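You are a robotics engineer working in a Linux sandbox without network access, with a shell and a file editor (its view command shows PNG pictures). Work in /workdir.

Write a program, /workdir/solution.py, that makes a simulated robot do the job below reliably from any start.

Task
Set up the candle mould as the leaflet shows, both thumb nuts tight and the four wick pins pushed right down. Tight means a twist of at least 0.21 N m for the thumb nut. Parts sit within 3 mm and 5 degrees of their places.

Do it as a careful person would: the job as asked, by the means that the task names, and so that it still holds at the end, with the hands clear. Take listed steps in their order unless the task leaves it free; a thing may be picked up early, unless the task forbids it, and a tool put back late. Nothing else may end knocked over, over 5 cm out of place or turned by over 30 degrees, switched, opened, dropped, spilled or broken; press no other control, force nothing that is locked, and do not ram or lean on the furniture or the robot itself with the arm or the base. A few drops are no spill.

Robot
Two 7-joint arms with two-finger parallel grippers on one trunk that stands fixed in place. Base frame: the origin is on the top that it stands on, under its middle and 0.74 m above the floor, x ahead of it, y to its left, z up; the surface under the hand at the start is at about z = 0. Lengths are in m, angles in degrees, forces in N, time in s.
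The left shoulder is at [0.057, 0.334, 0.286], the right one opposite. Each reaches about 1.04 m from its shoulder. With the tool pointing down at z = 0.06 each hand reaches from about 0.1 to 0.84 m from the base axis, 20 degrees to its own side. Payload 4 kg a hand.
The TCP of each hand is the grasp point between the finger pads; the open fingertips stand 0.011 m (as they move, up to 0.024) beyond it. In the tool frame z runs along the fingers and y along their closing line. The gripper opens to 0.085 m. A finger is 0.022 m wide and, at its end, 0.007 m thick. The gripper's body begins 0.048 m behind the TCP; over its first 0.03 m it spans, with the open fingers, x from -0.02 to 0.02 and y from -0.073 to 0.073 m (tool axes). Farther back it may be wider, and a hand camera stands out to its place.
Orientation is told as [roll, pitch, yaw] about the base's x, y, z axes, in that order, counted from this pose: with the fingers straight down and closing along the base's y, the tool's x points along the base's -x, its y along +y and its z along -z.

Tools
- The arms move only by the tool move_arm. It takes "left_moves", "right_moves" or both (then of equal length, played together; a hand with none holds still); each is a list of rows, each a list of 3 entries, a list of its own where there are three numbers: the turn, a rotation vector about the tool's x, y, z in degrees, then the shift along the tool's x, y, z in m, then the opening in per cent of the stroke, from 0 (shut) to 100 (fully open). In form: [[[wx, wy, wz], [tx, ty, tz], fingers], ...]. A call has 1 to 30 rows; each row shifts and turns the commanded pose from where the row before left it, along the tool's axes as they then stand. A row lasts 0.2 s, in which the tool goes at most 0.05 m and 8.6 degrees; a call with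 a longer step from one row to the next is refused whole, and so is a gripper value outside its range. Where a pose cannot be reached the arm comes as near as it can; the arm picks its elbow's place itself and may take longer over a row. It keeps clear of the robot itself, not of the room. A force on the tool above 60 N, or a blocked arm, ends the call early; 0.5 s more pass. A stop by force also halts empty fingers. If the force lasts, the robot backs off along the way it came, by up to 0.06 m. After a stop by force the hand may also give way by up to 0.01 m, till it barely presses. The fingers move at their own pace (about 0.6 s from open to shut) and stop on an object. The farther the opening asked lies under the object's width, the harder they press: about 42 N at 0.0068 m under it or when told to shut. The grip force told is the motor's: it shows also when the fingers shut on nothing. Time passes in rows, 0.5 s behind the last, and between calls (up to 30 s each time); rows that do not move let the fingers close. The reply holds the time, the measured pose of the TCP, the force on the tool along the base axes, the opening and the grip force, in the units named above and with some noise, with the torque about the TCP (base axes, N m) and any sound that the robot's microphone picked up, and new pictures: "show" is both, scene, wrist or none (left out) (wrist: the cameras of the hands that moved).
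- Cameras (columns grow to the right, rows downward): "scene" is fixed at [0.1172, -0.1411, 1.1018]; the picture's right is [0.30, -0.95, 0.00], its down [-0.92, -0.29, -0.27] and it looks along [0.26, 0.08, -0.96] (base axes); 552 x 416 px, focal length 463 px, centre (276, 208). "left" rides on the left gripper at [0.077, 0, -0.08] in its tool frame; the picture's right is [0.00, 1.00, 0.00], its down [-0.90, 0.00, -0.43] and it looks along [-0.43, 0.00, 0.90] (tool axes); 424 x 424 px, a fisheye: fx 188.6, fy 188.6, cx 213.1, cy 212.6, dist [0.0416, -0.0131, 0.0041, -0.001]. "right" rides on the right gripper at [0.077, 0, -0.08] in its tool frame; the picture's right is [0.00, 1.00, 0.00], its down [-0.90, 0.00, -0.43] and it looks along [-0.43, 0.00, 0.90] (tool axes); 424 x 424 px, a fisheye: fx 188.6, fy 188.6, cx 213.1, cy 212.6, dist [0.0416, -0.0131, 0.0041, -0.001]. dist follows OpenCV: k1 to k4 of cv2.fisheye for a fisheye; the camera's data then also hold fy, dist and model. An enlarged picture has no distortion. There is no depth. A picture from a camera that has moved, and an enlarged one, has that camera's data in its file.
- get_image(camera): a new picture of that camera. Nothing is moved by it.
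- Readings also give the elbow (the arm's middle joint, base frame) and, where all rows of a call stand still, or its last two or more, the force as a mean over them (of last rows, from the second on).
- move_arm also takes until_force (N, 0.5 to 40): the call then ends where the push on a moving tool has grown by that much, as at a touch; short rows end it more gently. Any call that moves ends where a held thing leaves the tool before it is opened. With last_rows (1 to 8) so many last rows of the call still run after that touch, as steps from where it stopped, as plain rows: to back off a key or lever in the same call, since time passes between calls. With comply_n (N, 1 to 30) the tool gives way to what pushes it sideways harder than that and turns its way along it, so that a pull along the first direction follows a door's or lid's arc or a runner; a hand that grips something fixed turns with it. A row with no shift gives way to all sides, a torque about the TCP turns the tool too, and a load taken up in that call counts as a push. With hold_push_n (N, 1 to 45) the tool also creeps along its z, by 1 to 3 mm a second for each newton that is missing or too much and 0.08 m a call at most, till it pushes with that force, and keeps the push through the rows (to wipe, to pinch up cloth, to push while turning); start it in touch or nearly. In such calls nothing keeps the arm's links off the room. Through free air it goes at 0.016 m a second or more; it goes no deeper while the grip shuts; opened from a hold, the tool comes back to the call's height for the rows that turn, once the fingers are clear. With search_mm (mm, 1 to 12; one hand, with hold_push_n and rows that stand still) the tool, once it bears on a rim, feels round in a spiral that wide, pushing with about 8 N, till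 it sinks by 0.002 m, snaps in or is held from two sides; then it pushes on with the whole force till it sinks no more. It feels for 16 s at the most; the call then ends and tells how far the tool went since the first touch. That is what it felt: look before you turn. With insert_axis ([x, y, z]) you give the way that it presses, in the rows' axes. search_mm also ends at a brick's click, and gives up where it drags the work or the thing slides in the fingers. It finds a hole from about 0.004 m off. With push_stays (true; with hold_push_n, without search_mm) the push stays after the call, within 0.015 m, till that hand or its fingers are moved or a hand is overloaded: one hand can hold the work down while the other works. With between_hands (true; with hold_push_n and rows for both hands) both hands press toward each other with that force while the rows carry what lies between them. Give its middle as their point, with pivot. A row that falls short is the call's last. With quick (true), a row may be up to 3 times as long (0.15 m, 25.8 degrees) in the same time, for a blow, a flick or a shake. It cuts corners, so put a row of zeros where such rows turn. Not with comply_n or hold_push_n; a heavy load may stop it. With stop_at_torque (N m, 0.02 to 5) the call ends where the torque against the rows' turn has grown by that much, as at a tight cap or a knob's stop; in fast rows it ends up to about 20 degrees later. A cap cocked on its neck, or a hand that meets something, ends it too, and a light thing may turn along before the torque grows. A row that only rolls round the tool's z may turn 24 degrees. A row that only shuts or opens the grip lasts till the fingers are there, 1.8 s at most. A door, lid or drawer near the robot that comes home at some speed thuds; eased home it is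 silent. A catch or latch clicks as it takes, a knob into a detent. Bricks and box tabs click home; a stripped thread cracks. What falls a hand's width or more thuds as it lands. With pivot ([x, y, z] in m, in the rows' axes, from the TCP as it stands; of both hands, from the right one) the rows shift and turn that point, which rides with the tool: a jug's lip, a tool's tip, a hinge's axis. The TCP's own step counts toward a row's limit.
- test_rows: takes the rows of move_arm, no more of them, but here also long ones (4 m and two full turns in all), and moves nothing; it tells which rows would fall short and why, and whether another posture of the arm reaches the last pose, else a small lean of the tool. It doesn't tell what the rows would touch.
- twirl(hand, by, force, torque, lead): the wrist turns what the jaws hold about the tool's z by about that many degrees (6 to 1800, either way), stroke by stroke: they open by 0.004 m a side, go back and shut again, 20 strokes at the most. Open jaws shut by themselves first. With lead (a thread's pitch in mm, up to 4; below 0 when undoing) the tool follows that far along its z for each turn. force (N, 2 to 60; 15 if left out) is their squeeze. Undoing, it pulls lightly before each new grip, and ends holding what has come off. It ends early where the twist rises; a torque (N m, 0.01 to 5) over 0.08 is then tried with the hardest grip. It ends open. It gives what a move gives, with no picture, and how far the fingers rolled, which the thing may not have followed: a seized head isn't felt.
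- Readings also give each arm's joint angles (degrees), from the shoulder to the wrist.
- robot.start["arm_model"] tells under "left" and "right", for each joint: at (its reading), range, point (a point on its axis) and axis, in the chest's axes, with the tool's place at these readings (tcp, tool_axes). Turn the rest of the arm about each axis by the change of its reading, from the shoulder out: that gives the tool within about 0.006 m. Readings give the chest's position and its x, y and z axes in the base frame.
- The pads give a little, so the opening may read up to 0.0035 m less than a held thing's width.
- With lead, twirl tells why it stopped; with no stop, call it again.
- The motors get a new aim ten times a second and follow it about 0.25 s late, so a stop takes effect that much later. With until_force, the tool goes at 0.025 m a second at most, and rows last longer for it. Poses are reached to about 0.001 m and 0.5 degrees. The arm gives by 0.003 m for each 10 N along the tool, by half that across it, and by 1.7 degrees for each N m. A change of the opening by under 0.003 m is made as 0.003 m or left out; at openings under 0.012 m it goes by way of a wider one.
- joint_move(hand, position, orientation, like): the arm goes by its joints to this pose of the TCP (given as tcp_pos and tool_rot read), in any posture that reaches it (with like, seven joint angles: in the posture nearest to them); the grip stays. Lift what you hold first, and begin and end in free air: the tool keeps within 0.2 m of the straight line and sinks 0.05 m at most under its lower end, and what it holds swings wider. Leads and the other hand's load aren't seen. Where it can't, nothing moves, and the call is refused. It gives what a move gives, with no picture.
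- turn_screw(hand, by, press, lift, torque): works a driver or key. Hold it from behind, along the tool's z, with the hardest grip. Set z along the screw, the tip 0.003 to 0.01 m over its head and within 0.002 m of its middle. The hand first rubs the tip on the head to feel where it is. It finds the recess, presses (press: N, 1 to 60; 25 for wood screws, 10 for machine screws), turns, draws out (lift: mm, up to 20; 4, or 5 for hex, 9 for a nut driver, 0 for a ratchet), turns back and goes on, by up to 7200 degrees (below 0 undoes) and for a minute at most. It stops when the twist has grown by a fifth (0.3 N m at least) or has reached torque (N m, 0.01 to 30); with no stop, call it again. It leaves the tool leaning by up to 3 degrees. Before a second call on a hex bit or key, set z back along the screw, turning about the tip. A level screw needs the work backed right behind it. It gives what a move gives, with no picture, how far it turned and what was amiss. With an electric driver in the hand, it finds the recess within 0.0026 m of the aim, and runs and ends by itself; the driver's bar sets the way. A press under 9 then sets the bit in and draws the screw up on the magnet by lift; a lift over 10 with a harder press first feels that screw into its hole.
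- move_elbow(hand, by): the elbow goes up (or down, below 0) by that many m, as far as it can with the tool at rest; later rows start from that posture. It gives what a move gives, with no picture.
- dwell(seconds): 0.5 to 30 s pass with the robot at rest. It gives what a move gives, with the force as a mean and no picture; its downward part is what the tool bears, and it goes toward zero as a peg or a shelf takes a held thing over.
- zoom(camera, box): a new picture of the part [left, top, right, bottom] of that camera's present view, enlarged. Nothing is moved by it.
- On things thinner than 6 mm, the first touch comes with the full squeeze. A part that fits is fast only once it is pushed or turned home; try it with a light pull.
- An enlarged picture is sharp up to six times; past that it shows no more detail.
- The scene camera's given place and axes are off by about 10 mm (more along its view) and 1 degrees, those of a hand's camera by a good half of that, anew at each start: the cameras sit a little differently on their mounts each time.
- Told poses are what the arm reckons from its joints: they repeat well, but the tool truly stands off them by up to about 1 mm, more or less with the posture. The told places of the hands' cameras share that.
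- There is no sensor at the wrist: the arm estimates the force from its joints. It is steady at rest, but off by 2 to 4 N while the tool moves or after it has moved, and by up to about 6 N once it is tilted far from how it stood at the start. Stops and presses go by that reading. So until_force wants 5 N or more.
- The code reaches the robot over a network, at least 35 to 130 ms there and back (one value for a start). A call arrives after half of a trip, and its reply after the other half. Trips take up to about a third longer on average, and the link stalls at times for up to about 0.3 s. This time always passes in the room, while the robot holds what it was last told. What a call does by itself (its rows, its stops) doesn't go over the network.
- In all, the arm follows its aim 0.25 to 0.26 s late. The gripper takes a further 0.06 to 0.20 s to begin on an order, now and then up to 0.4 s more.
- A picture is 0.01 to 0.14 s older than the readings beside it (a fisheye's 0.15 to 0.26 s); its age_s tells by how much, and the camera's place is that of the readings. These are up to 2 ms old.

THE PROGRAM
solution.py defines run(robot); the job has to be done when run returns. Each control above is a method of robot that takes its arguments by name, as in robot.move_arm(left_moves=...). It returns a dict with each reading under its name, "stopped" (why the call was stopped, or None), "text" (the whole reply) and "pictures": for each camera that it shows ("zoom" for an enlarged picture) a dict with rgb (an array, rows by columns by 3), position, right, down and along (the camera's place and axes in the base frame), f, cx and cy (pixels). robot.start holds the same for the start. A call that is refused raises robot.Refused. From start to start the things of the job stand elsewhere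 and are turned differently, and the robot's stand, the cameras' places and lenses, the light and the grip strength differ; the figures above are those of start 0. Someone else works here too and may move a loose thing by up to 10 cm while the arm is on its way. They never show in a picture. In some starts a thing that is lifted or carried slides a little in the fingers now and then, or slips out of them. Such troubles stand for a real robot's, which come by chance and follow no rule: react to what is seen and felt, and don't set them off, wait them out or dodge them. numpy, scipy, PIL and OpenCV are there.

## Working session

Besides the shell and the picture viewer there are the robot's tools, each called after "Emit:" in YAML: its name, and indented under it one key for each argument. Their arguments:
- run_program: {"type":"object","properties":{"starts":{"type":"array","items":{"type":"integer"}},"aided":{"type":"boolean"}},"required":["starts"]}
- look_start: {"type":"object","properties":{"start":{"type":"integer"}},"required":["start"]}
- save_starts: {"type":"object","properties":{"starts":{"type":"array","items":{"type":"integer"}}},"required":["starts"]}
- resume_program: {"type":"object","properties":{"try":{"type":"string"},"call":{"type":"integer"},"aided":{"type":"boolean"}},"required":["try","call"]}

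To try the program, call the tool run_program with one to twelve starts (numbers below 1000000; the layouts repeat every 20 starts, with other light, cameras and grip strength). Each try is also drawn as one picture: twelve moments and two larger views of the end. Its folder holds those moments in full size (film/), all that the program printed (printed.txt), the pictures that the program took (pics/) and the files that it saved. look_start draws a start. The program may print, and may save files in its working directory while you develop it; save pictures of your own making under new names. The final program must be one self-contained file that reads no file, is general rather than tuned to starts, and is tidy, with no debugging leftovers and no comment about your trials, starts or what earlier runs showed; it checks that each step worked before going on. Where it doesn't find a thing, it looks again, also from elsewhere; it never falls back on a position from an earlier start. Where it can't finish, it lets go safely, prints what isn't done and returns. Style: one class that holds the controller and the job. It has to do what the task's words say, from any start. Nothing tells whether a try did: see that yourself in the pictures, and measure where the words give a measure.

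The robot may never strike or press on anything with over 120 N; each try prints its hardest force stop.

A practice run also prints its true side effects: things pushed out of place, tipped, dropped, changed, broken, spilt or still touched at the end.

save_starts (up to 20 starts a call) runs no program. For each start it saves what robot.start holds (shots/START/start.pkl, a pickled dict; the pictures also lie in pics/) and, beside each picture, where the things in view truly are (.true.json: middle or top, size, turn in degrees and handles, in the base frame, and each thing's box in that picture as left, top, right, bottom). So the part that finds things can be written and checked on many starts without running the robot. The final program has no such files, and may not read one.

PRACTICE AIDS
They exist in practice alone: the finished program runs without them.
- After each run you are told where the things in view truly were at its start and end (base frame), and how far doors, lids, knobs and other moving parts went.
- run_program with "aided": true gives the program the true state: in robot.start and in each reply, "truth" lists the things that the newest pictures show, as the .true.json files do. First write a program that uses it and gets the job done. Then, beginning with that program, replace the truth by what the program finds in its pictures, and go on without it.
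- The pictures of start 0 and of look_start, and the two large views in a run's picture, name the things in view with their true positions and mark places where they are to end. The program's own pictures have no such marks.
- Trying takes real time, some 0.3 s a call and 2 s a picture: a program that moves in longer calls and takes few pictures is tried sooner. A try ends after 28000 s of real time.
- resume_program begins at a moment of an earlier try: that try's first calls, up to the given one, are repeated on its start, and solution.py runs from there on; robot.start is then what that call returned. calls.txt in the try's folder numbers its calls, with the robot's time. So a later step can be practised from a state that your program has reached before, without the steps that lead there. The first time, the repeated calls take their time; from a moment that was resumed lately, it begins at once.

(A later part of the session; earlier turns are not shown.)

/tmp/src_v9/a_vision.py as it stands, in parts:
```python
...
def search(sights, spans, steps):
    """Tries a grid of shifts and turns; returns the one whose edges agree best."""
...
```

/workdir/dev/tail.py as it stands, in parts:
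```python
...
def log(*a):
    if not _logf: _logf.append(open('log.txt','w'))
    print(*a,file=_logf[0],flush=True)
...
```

Emit:
run_program:
  starts: [201,202,203,204,205,207,210,211,214]
  aided: false

```text
start 201: the program ran to its end; ended at 1447 s after 744 calls; force stops 0; side effects: none; picture: runs/024_start201/film.png
truly, at the start (base frame, m): mould base middle [0.387, -0.062, 0.083], turned -88.0 degrees; silicone plug middle [0.383, 0.383, 0.013], turned 94.0 degrees; mould tube middle [0.273, 0.217, 0.045], turned -89.0 degrees; wick pin middle [0.441, -0.292, 0.084], turned -90.0 degrees; silicone plug middle [0.394, 0.318, 0.013], turned -171.0 degrees; mould tube middle [0.387, 0.207, 0.045], turned -31.0 degrees; wick pin middle [0.441, -0.331, 0.084], turned -90.0 degrees; silicone plug middle [0.312, 0.312, 0.013], turned -167.0 degrees; mould tube middle [0.484, 0.234, 0.045], turned 26.0 degrees; wick pin middle [0.442, -0.37, 0.084], turned -90.0 degrees; silicone plug middle [0.052, 0.115, 0.013], turned 81.0 degrees; mould tube middle [0.267, 0.135, 0.045], turned 60.0 degrees; wick pin middle [0.442, -0.409, 0.084], turned -90.0 degrees; pouring plate middle [0.207, -0.092, 0.014], turned -56.0 degrees; pin guide bar middle [0.475, -0.05, 0.017], turned -90.0 degrees; spacer middle [0.387, -0.348, 0.01], turned -136.0 degrees
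truly, at the end (base frame, m): mould base middle [0.387, -0.062, 0.083], turned -88.0 degrees; silicone plug middle [0.386, -0.032, 0.025], turned 84.0 degrees; mould tube middle [0.383, 0.027, 0.071], turned -76.0 degrees; wick pin middle [0.391, -0.153, 0.096], turned -68.0 degrees; silicone plug middle [0.39, -0.152, 0.025], turned 161.0 degrees; mould tube middle [0.388, -0.093, 0.071], turned -49.0 degrees; wick pin middle [0.388, -0.093, 0.096], turned -67.0 degrees; silicone plug middle [0.388, -0.092, 0.025], turned 167.0 degrees; mould tube middle [0.39, -0.153, 0.071], turned 7.0 degrees; wick pin middle [0.386, -0.033, 0.096], turned -67.0 degrees; silicone plug middle [0.383, 0.028, 0.025], turned 32.0 degrees; mould tube middle [0.386, -0.033, 0.071], turned 83.0 degrees; wick pin middle [0.384, 0.028, 0.096], turned -18.0 degrees; pouring plate middle [0.387, -0.062, 0.117], turned -88.0 degrees; pin guide bar middle [0.387, -0.062, 0.149], turned -88.0 degrees; spacer middle [0.392, -0.2, 0.133], turned -62.0 degrees
built 18 MB 421

start 202: the program ran to its end; ended at 1587 s after 797 calls; force stops 0; side effects: none; picture: runs/024_start202/film.png
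truly, at the start (base frame, m): mould base middle [0.394, 0.028, 0.083], turned -93.0 degrees; silicone plug middle [0.207, 0.25, 0.013], turned -5.0 degrees; mould tube middle [0.378, 0.291, 0.045], turned -35.0 degrees; wick pin middle [0.441, -0.192, 0.084], turned -90.0 degrees; silicone plug middle [0.206, 0.4, 0.013], turned 92.0 degrees; mould tube middle [0.15, 0.164, 0.045], turned 38.0 degrees; wick pin middle [0.441, -0.231, 0.084], turned -90.0 degrees; silicone plug middle [0.578, 0.295, 0.013], turned -173.0 degrees; mould tube middle [0.461, 0.402, 0.045], turned 28.0 degrees; wick pin middle [0.441, -0.27, 0.084], turned -90.0 degrees; silicone plug middle [0.308, 0.414, 0.013], turned 165.0 degrees; mould tube middle [0.484, 0.277, 0.045], turned -124.0 degrees; wick pin middle [0.442, -0.309, 0.084], turned -90.0 degrees; pouring plate middle [0.097, -0.072, 0.007], turned 88.0 degrees; pin guide bar middle [0.475, 0.05, 0.017], turned -90.0 degrees; spacer middle [0.217, -0.058, 0.01], turned 18.0 degrees
truly, at the end (base frame, m): mould base middle [0.394, 0.028, 0.083], turned -93.0 degrees; silicone plug middle [0.395, 0.058, 0.025], turned -8.0 degrees; mould tube middle [0.395, 0.058, 0.071], turned -37.0 degrees; wick pin middle [0.393, -0.002, 0.096], turned -82.0 degrees; silicone plug middle [0.399, 0.118, 0.025], turned 50.0 degrees; mould tube middle [0.391, -0.062, 0.071], turned -34.0 degrees; wick pin middle [0.395, 0.058, 0.096], turned -82.0 degrees; silicone plug middle [0.39, -0.062, 0.025], turned 165.0 degrees; mould tube middle [0.399, 0.118, 0.071], turned 5.0 degrees; wick pin middle [0.39, -0.062, 0.096], turned -82.0 degrees; silicone plug middle [0.393, -0.003, 0.025], turned 163.0 degrees; mould tube middle [0.393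, -0.002, 0.071], turned -126.0 degrees; wick pin middle [0.398, 0.117, 0.096], turned 7.0 degrees; pouring plate middle [0.394, 0.028, 0.117], turned 87.0 degrees; pin guide bar middle [0.394, 0.028, 0.149], turned -93.0 degrees; spacer middle [0.388, -0.11, 0.133], turned 6.0 degrees
built 18 MB 420

start 203: the program ran to its end; ended at 1552 s after 817 calls; force stops 0; side effects: none; picture: runs/024_start203/film.png
truly, at the start (base frame, m): mould base middle [0.395, -0.078, 0.083], turned -88.0 degrees; silicone plug middle [0.35, 0.121, 0.013], turned -84.0 degrees; mould tube middle [0.127, 0.144, 0.045], turned -22.0 degrees; wick pin middle [0.441, -0.292, 0.084], turned -90.0 degrees; silicone plug middle [0.149, 0.223, 0.013], turned -12.0 degrees; mould tube middle [0.417, 0.291, 0.045], turned 113.0 degrees; wick pin middle [0.441, -0.331, 0.084], turned -90.0 degrees; silicone plug middle [0.171, 0.028, 0.013], turned -54.0 degrees; mould tube middle [0.506, 0.165, 0.045], turned 149.0 degrees; wick pin middle [0.442, -0.37, 0.084], turned -90.0 degrees; silicone plug middle [0.23, 0.127, 0.013], turned 82.0 degrees; mould tube middle [0.506, 0.316, 0.045], turned -137.0 degrees; wick pin middle [0.442, -0.409, 0.084], turned -90.0 degrees; pouring plate middle [0.275, -0.098, 0.019], turned -88.0 degrees; pin guide bar middle [0.475, -0.05, 0.017], turned -90.0 degrees; spacer middle [0.26, -0.476, 0.01], turned -102.0 degrees
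truly, at the end (base frame, m): mould base middle [0.396, -0.078, 0.083], turned -88.0 degrees; silicone plug middle [0.399, -0.168, 0.025], turned -112.0 degrees; mould tube middle [0.399, -0.168, 0.071], turned -125.0 degrees; wick pin middle [0.397, -0.108, 0.096], turned -88.0 degrees; silicone plug middle [0.393, 0.012, 0.025], turned -79.0 degrees; mould tube middle [0.397, -0.109, 0.071], turned 85.0 degrees; wick pin middle [0.395, -0.048, 0.096], turned -29.0 degrees; silicone plug middle [0.397, -0.108, 0.025], turned -2.0 degrees; mould tube middle [0.395, -0.049, 0.071], turned 141.0 degrees; wick pin middle [0.4, -0.169, 0.096], turned -77.0 degrees; silicone plug middle [0.395, -0.048, 0.025], turned 162.0 degrees; mould tube middle [0.393, 0.011, 0.071], turned -166.0 degrees; wick pin middle [0.393, 0.011, 0.096], turned -38.0 degrees; pouring plate middle [0.396, -0.078, 0.117], turned 92.0 degrees; pin guide bar middle [0.396, -0.078, 0.149], turned -88.0 degrees; spacer middle [0.391, 0.06, 0.134], turned -115.0 degrees
built 18 MB 413

start 204: the program ran to its end; ended at 1673 s after 833 calls; force stops 0; side effects: none; picture: runs/024_start204/film.png
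truly, at the start (base frame, m): mould base middle [0.275, 0.022, 0.083], turned 81.0 degrees; silicone plug middle [0.322, 0.308, 0.013], turned -167.0 degrees; mould tube middle [0.325, 0.374, 0.045], turned 111.0 degrees; wick pin middle [0.341, -0.242, 0.084], turned -90.0 degrees; silicone plug middle [0.408, 0.228, 0.013], turned -66.0 degrees; mould tube middle [0.166, 0.359, 0.045], turned 122.0 degrees; wick pin middle [0.341, -0.281, 0.084], turned -90.0 degrees; silicone plug middle [0.101, 0.189, 0.013], turned -91.0 degrees; mould tube middle [0.158, 0.216, 0.045], turned 177.0 degrees; wick pin middle [0.342, -0.32, 0.084], turned -90.0 degrees; silicone plug middle [0.251, 0.263, 0.013], turned -130.0 degrees; mould tube middle [0.239, 0.397, 0.045], turned 12.0 degrees; wick pin middle [0.342, -0.359, 0.084], turned -90.0 degrees; pouring plate middle [0.155, 0.0, 0.019], turned -90.0 degrees; pin guide bar middle [0.375, 0.0, 0.017], turned -90.0 degrees; spacer middle [0.427, -0.319, 0.01], turned 13.0 degrees
truly, at the end (base frame, m): mould base middle [0.275, 0.022, 0.083], turned 81.0 degrees; silicone plug middle [0.26, -0.066, 0.025], turned 165.0 degrees; mould tube middle [0.27, -0.007, 0.071], turned 52.0 degrees; wick pin middle [0.27, -0.008, 0.096], turned -89.0 degrees; silicone plug middle [0.27, -0.007, 0.025], turned -104.0 degrees; mould tube middle [0.29, 0.111, 0.071], turned 63.0 degrees; wick pin middle [0.26, -0.067, 0.096], turned -88.0 degrees; silicone plug middle [0.289, 0.111, 0.025], turned -59.0 degrees; mould tube middle [0.259, -0.066, 0.071], turned 108.0 degrees; wick pin middle [0.28, 0.052, 0.096], turned -79.0 degrees; silicone plug middle [0.28, 0.052, 0.025], turned -101.0 degrees; mould tube middle [0.28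, 0.052, 0.071], turned -18.0 degrees; wick pin middle [0.29, 0.111, 0.096], turned -19.0 degrees; pouring plate middle [0.275, 0.022, 0.117], turned -100.0 degrees; pin guide bar middle [0.275, 0.022, 0.148], turned -100.0 degrees; spacer middle [0.297, 0.158, 0.134], turned 123.0 degrees
built 18 MB 419

start 205: the program ran to its end; ended at 1529 s after 776 calls; force stops 0; side effects: none; picture: runs/024_start205/film.png
truly, at the start (base frame, m): mould base middle [0.324, -0.011, 0.083], turned -84.0 degrees; silicone plug middle [0.084, -0.062, 0.013], turned 135.0 degrees; mould tube middle [0.377, 0.215, 0.045], turned -126.0 degrees; wick pin middle [0.391, -0.242, 0.084], turned -90.0 degrees; silicone plug middle [0.154, 0.233, 0.013], turned -163.0 degrees; mould tube middle [0.453, 0.274, 0.045], turned -28.0 degrees; wick pin middle [0.391, -0.281, 0.084], turned -90.0 degrees; silicone plug middle [0.196, 0.343, 0.013], turned -113.0 degrees; mould tube middle [0.404, 0.425, 0.045], turned 53.0 degrees; wick pin middle [0.392, -0.32, 0.084], turned -90.0 degrees; silicone plug middle [0.24, 0.271, 0.013], turned 115.0 degrees; mould tube middle [0.304, 0.355, 0.045], turned -80.0 degrees; wick pin middle [0.392, -0.359, 0.084], turned -90.0 degrees; pouring plate middle [0.205, 0.0, 0.019], turned -90.0 degrees; pin guide bar middle [0.425, 0.0, 0.017], turned -90.0 degrees; spacer middle [0.183, -0.224, 0.01], turned -105.0 degrees
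truly, at the end (base frame, m): mould base middle [0.324, -0.011, 0.083], turned -84.0 degrees; silicone plug middle [0.333, -0.1, 0.025], turned 180.0 degrees; mould tube middle [0.334, -0.1, 0.071], turned 144.0 degrees; wick pin middle [0.328, -0.041, 0.096], turned -73.0 degrees; silicone plug middle [0.327, -0.041, 0.025], turned 134.0 degrees; mould tube middle [0.321, 0.019, 0.071], turned -41.0 degrees; silicone plug middle [0.316, 0.079, 0.025], turned -119.0 degrees; mould tube middle [0.327, -0.041, 0.071], turned 49.0 degrees; wick pin middle [0.333, -0.101, 0.096], turned -82.0 degrees; silicone plug middle [0.321, 0.019, 0.025], turned 101.0 degrees; mould tube middle [0.316, 0.078, 0.071], turned -94.0 degrees; wick pin middle [0.315, 0.079, 0.096], turned -84.0 degrees; pouring plate middle [0.324, -0.011, 0.117], turned -84.0 degrees; pin guide bar middle [0.325, -0.011, 0.149], turned -84.0 degrees; spacer middle [0.338, -0.148, 0.133], turned -78.0 degrees; thumb nut middle [0.338, -0.148, 0.161], turned 45.0 degrees
built 18 MB 405

start 207: the program ran to its end; ended at 1671 s after 795 calls; force stops 0; side effects: none; picture: runs/024_start207/film.png
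truly, at the start (base frame, m): mould base middle [0.384, -0.069, 0.083], turned -83.0 degrees; silicone plug middle [0.521, 0.291, 0.013], turned -116.0 degrees; mould tube middle [0.264, 0.091, 0.045], turned 17.0 degrees; wick pin middle [0.441, -0.292, 0.084], turned -90.0 degrees; silicone plug middle [0.299, 0.363, 0.013], turned -23.0 degrees; mould tube middle [0.596, 0.237, 0.045], turned 93.0 degrees; wick pin middle [0.441, -0.331, 0.084], turned -90.0 degrees; silicone plug middle [0.14, 0.206, 0.013], turned -90.0 degrees; mould tube middle [0.328, 0.284, 0.045], turned 152.0 degrees; wick pin middle [0.442, -0.37, 0.084], turned -90.0 degrees; silicone plug middle [0.417, 0.146, 0.013], turned -119.0 degrees; mould tube middle [0.357, 0.215, 0.045], turned -179.0 degrees; wick pin middle [0.442, -0.409, 0.084], turned -90.0 degrees; pouring plate middle [0.243, -0.124, 0.018], turned 104.0 degrees; pin guide bar middle [0.475, -0.05, 0.017], turned -90.0 degrees; spacer middle [0.512, -0.097, 0.01], turned 84.0 degrees
truly, at the end (base frame, m): mould base middle [0.384, -0.069, 0.083], turned -83.0 degrees; silicone plug middle [0.395, -0.157, 0.025], turned -170.0 degrees; mould tube middle [0.395, -0.157, 0.071], turned -46.0 degrees; wick pin middle [0.388, -0.098, 0.096], turned -32.0 degrees; silicone plug middle [0.374, 0.021, 0.025], turned 4.0 degrees; mould tube middle [0.374, 0.021, 0.071], turned 91.0 degrees; wick pin middle [0.382, -0.039, 0.096], turned -24.0 degrees; silicone plug middle [0.381, -0.039, 0.025], turned -164.0 degrees; mould tube middle [0.381, -0.039, 0.071], turned 149.0 degrees; wick pin middle [0.395, -0.158, 0.096], turned -83.0 degrees; silicone plug middle [0.388, -0.099, 0.025], turned -137.0 degrees; mould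 tube middle [0.388, -0.098, 0.071], turned -172.0 degrees; wick pin middle [0.374, 0.021, 0.096], turned -43.0 degrees; pouring plate middle [0.385, -0.068, 0.117], turned 97.0 degrees; pin guide bar middle [0.385, -0.069, 0.149], turned -83.0 degrees; spacer middle [0.4, -0.206, 0.133], turned 61.0 degrees
built 18 MB 448

start 210: the program ran to its end; ended at 1541 s after 762 calls; force stops 0; side effects: none; picture: runs/024_start210/film.png
truly, at the start (base frame, m): mould base middle [0.356, 0.035, 0.083], turned -87.0 degrees; silicone plug middle [0.431, 0.349, 0.013], turned 18.0 degrees; mould tube middle [0.322, 0.267, 0.045], turned 55.0 degrees; wick pin middle [0.441, -0.192, 0.084], turned -90.0 degrees; silicone plug middle [0.184, 0.062, 0.013], turned -87.0 degrees; mould tube middle [0.33, 0.372, 0.045], turned 98.0 degrees; wick pin middle [0.441, -0.231, 0.084], turned -90.0 degrees; silicone plug middle [0.485, 0.42, 0.013], turned 75.0 degrees; mould tube middle [0.565, 0.315, 0.045], turned 92.0 degrees; wick pin middle [0.441, -0.27, 0.084], turned -90.0 degrees; silicone plug middle [0.4, 0.275, 0.013], turned 149.0 degrees; mould tube middle [0.171, 0.329, 0.045], turned -99.0 degrees; wick pin middle [0.442, -0.309, 0.084], turned -90.0 degrees; pouring plate middle [0.255, 0.05, 0.019], turned -90.0 degrees; pin guide bar middle [0.475, 0.05, 0.017], turned -90.0 degrees; spacer middle [0.164, -0.088, 0.01], turned 19.0 degrees
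truly, at the end (base frame, m): mould base middle [0.356, 0.035, 0.083], turned -87.0 degrees; silicone plug middle [0.361, -0.055, 0.025], turned 11.0 degrees; mould tube middle [0.36, -0.055, 0.071], turned 49.0 degrees; wick pin middle [0.361, -0.055, 0.096], turned -77.0 degrees; silicone plug middle [0.357, 0.005, 0.025], turned -53.0 degrees; mould tube middle [0.354, 0.065, 0.071], turned 90.0 degrees; wick pin middle [0.358, 0.004, 0.096], turned -86.0 degrees; silicone plug middle [0.351, 0.125, 0.025], turned 18.0 degrees; mould tube middle [0.357, 0.004, 0.071], turned 85.0 degrees; wick pin middle [0.355, 0.065, 0.096], turned -86.0 degrees; silicone plug middle [0.354, 0.064, 0.025], turned 93.0 degrees; mould tube middle [0.351, 0.125, 0.071], turned -136.0 degrees; wick pin middle [0.351, 0.124, 0.096], turned 4.0 degrees; pouring plate middle [0.356, 0.035, 0.117], turned -87.0 degrees; pin guide bar middle [0.356, 0.035, 0.149], turned -87.0 degrees; spacer middle [0.364, -0.103, 0.133], turned -39.0 degrees
built 18 MB 483

start 211: the program ran to its end; ended at 1537 s after 769 calls; force stops 0; side effects: none; picture: runs/024_start211/film.png
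truly, at the start (base frame, m): mould base middle [0.366, -0.022, 0.083], turned -89.0 degrees; silicone plug middle [0.268, 0.232, 0.013], turned 139.0 degrees; mould tube middle [0.527, 0.263, 0.045], turned 113.0 degrees; wick pin middle [0.441, -0.292, 0.084], turned -90.0 degrees; silicone plug middle [0.23, 0.152, 0.013], turned 54.0 degrees; mould tube middle [0.211, 0.358, 0.045], turned -56.0 degrees; wick pin middle [0.441, -0.331, 0.084], turned -90.0 degrees; silicone plug middle [0.397, 0.282, 0.013], turned -74.0 degrees; mould tube middle [0.312, 0.326, 0.045], turned -100.0 degrees; wick pin middle [0.442, -0.37, 0.084], turned -90.0 degrees; silicone plug middle [0.133, 0.193, 0.013], turned 69.0 degrees; mould tube middle [0.398, 0.211, 0.045], turned -124.0 degrees; wick pin middle [0.442, -0.409, 0.084], turned -90.0 degrees; pouring plate middle [0.201, -0.051, 0.015], turned 58.0 degrees; pin guide bar middle [0.475, -0.05, 0.017], turned -90.0 degrees; spacer middle [0.4, -0.306, 0.01], turned -78.0 degrees
truly, at the end (base frame, m): mould base middle [0.366, -0.022, 0.083], turned -89.0 degrees; silicone plug middle [0.365, 0.069, 0.025], turned 137.0 degrees; mould tube middle [0.366, -0.051, 0.071], turned 104.0 degrees; wick pin middle [0.366, -0.112, 0.096], turned -91.0 degrees; silicone plug middle [0.366, -0.051, 0.025], turned -5.0 degrees; mould tube middle [0.365, 0.069, 0.071], turned -55.0 degrees; wick pin middle [0.366, -0.051, 0.096], turned -82.0 degrees; silicone plug middle [0.366, -0.111, 0.025], turned -134.0 degrees; mould tube middle [0.366, 0.009, 0.071], turned -109.0 degrees; wick pin middle [0.366, 0.008, 0.096], turned -74.0 degrees; silicone plug middle [0.366, 0.009, 0.025], turned 11.0 degrees; mould tube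 middle [0.366, -0.111, 0.071], turned -144.0 degrees; wick pin middle [0.365, 0.069, 0.097], turned 10.0 degrees; pouring plate middle [0.366, -0.021, 0.118], turned 90.0 degrees; pin guide bar middle [0.366, -0.021, 0.149], turned -90.0 degrees; spacer middle [0.365, 0.116, 0.134], turned -15.0 degrees
built 18 MB 422

start 214: the program ran to its end; ended at 1505 s after 752 calls; force stops 0; side effects: none; picture: runs/024_start214/film.png
truly, at the start (base frame, m): mould base middle [0.388, -0.049, 0.083], turned 86.0 degrees; silicone plug middle [0.186, 0.076, 0.013], turned 60.0 degrees; mould tube middle [0.453, 0.255, 0.045], turned -154.0 degrees; wick pin middle [0.441, -0.292, 0.084], turned -90.0 degrees; silicone plug middle [0.151, 0.248, 0.013], turned -56.0 degrees; mould tube middle [0.314, 0.253, 0.045], turned -87.0 degrees; wick pin middle [0.441, -0.331, 0.084], turned -90.0 degrees; silicone plug middle [0.112, 0.014, 0.013], turned -48.0 degrees; mould tube middle [0.455, 0.173, 0.045], turned -64.0 degrees; wick pin middle [0.442, -0.37, 0.084], turned -90.0 degrees; silicone plug middle [0.517, 0.339, 0.013], turned -85.0 degrees; mould tube middle [0.235, 0.356, 0.045], turned 95.0 degrees; wick pin middle [0.442, -0.409, 0.084], turned -90.0 degrees; pouring plate middle [0.255, -0.05, 0.019], turned -90.0 degrees; pin guide bar middle [0.475, -0.05, 0.017], turned -90.0 degrees; spacer middle [0.447, -0.495, 0.01], turned -56.0 degrees
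truly, at the end (base frame, m): mould base middle [0.387, -0.049, 0.083], turned 86.0 degrees; silicone plug middle [0.385, -0.078, 0.025], turned 105.0 degrees; mould tube middle [0.39, -0.019, 0.071], turned -159.0 degrees; wick pin middle [0.381, -0.138, 0.096], turned -84.0 degrees; silicone plug middle [0.394, 0.041, 0.025], turned -70.0 degrees; mould tube middle [0.385, -0.078, 0.071], turned -151.0 degrees; wick pin middle [0.385, -0.079, 0.096], turned -84.0 degrees; silicone plug middle [0.389, -0.019, 0.025], turned 9.0 degrees; mould tube middle [0.38, -0.138, 0.071], turned -151.0 degrees; wick pin middle [0.39, -0.019, 0.096], turned -84.0 degrees; silicone plug middle [0.381, -0.139, 0.025], turned -97.0 degrees; mould tube middle [0.395, 0.041, 0.071], turned 101.0 degrees; wick pin middle [0.394, 0.041, 0.096], turned 6.0 degrees; pouring plate middle [0.388, -0.049, 0.117], turned -94.0 degrees; pin guide bar middle [0.388, -0.049, 0.148], turned -94.0 degrees; spacer middle [0.377, -0.186, 0.133], turned -12.0 degrees
built 18 MB 414
```

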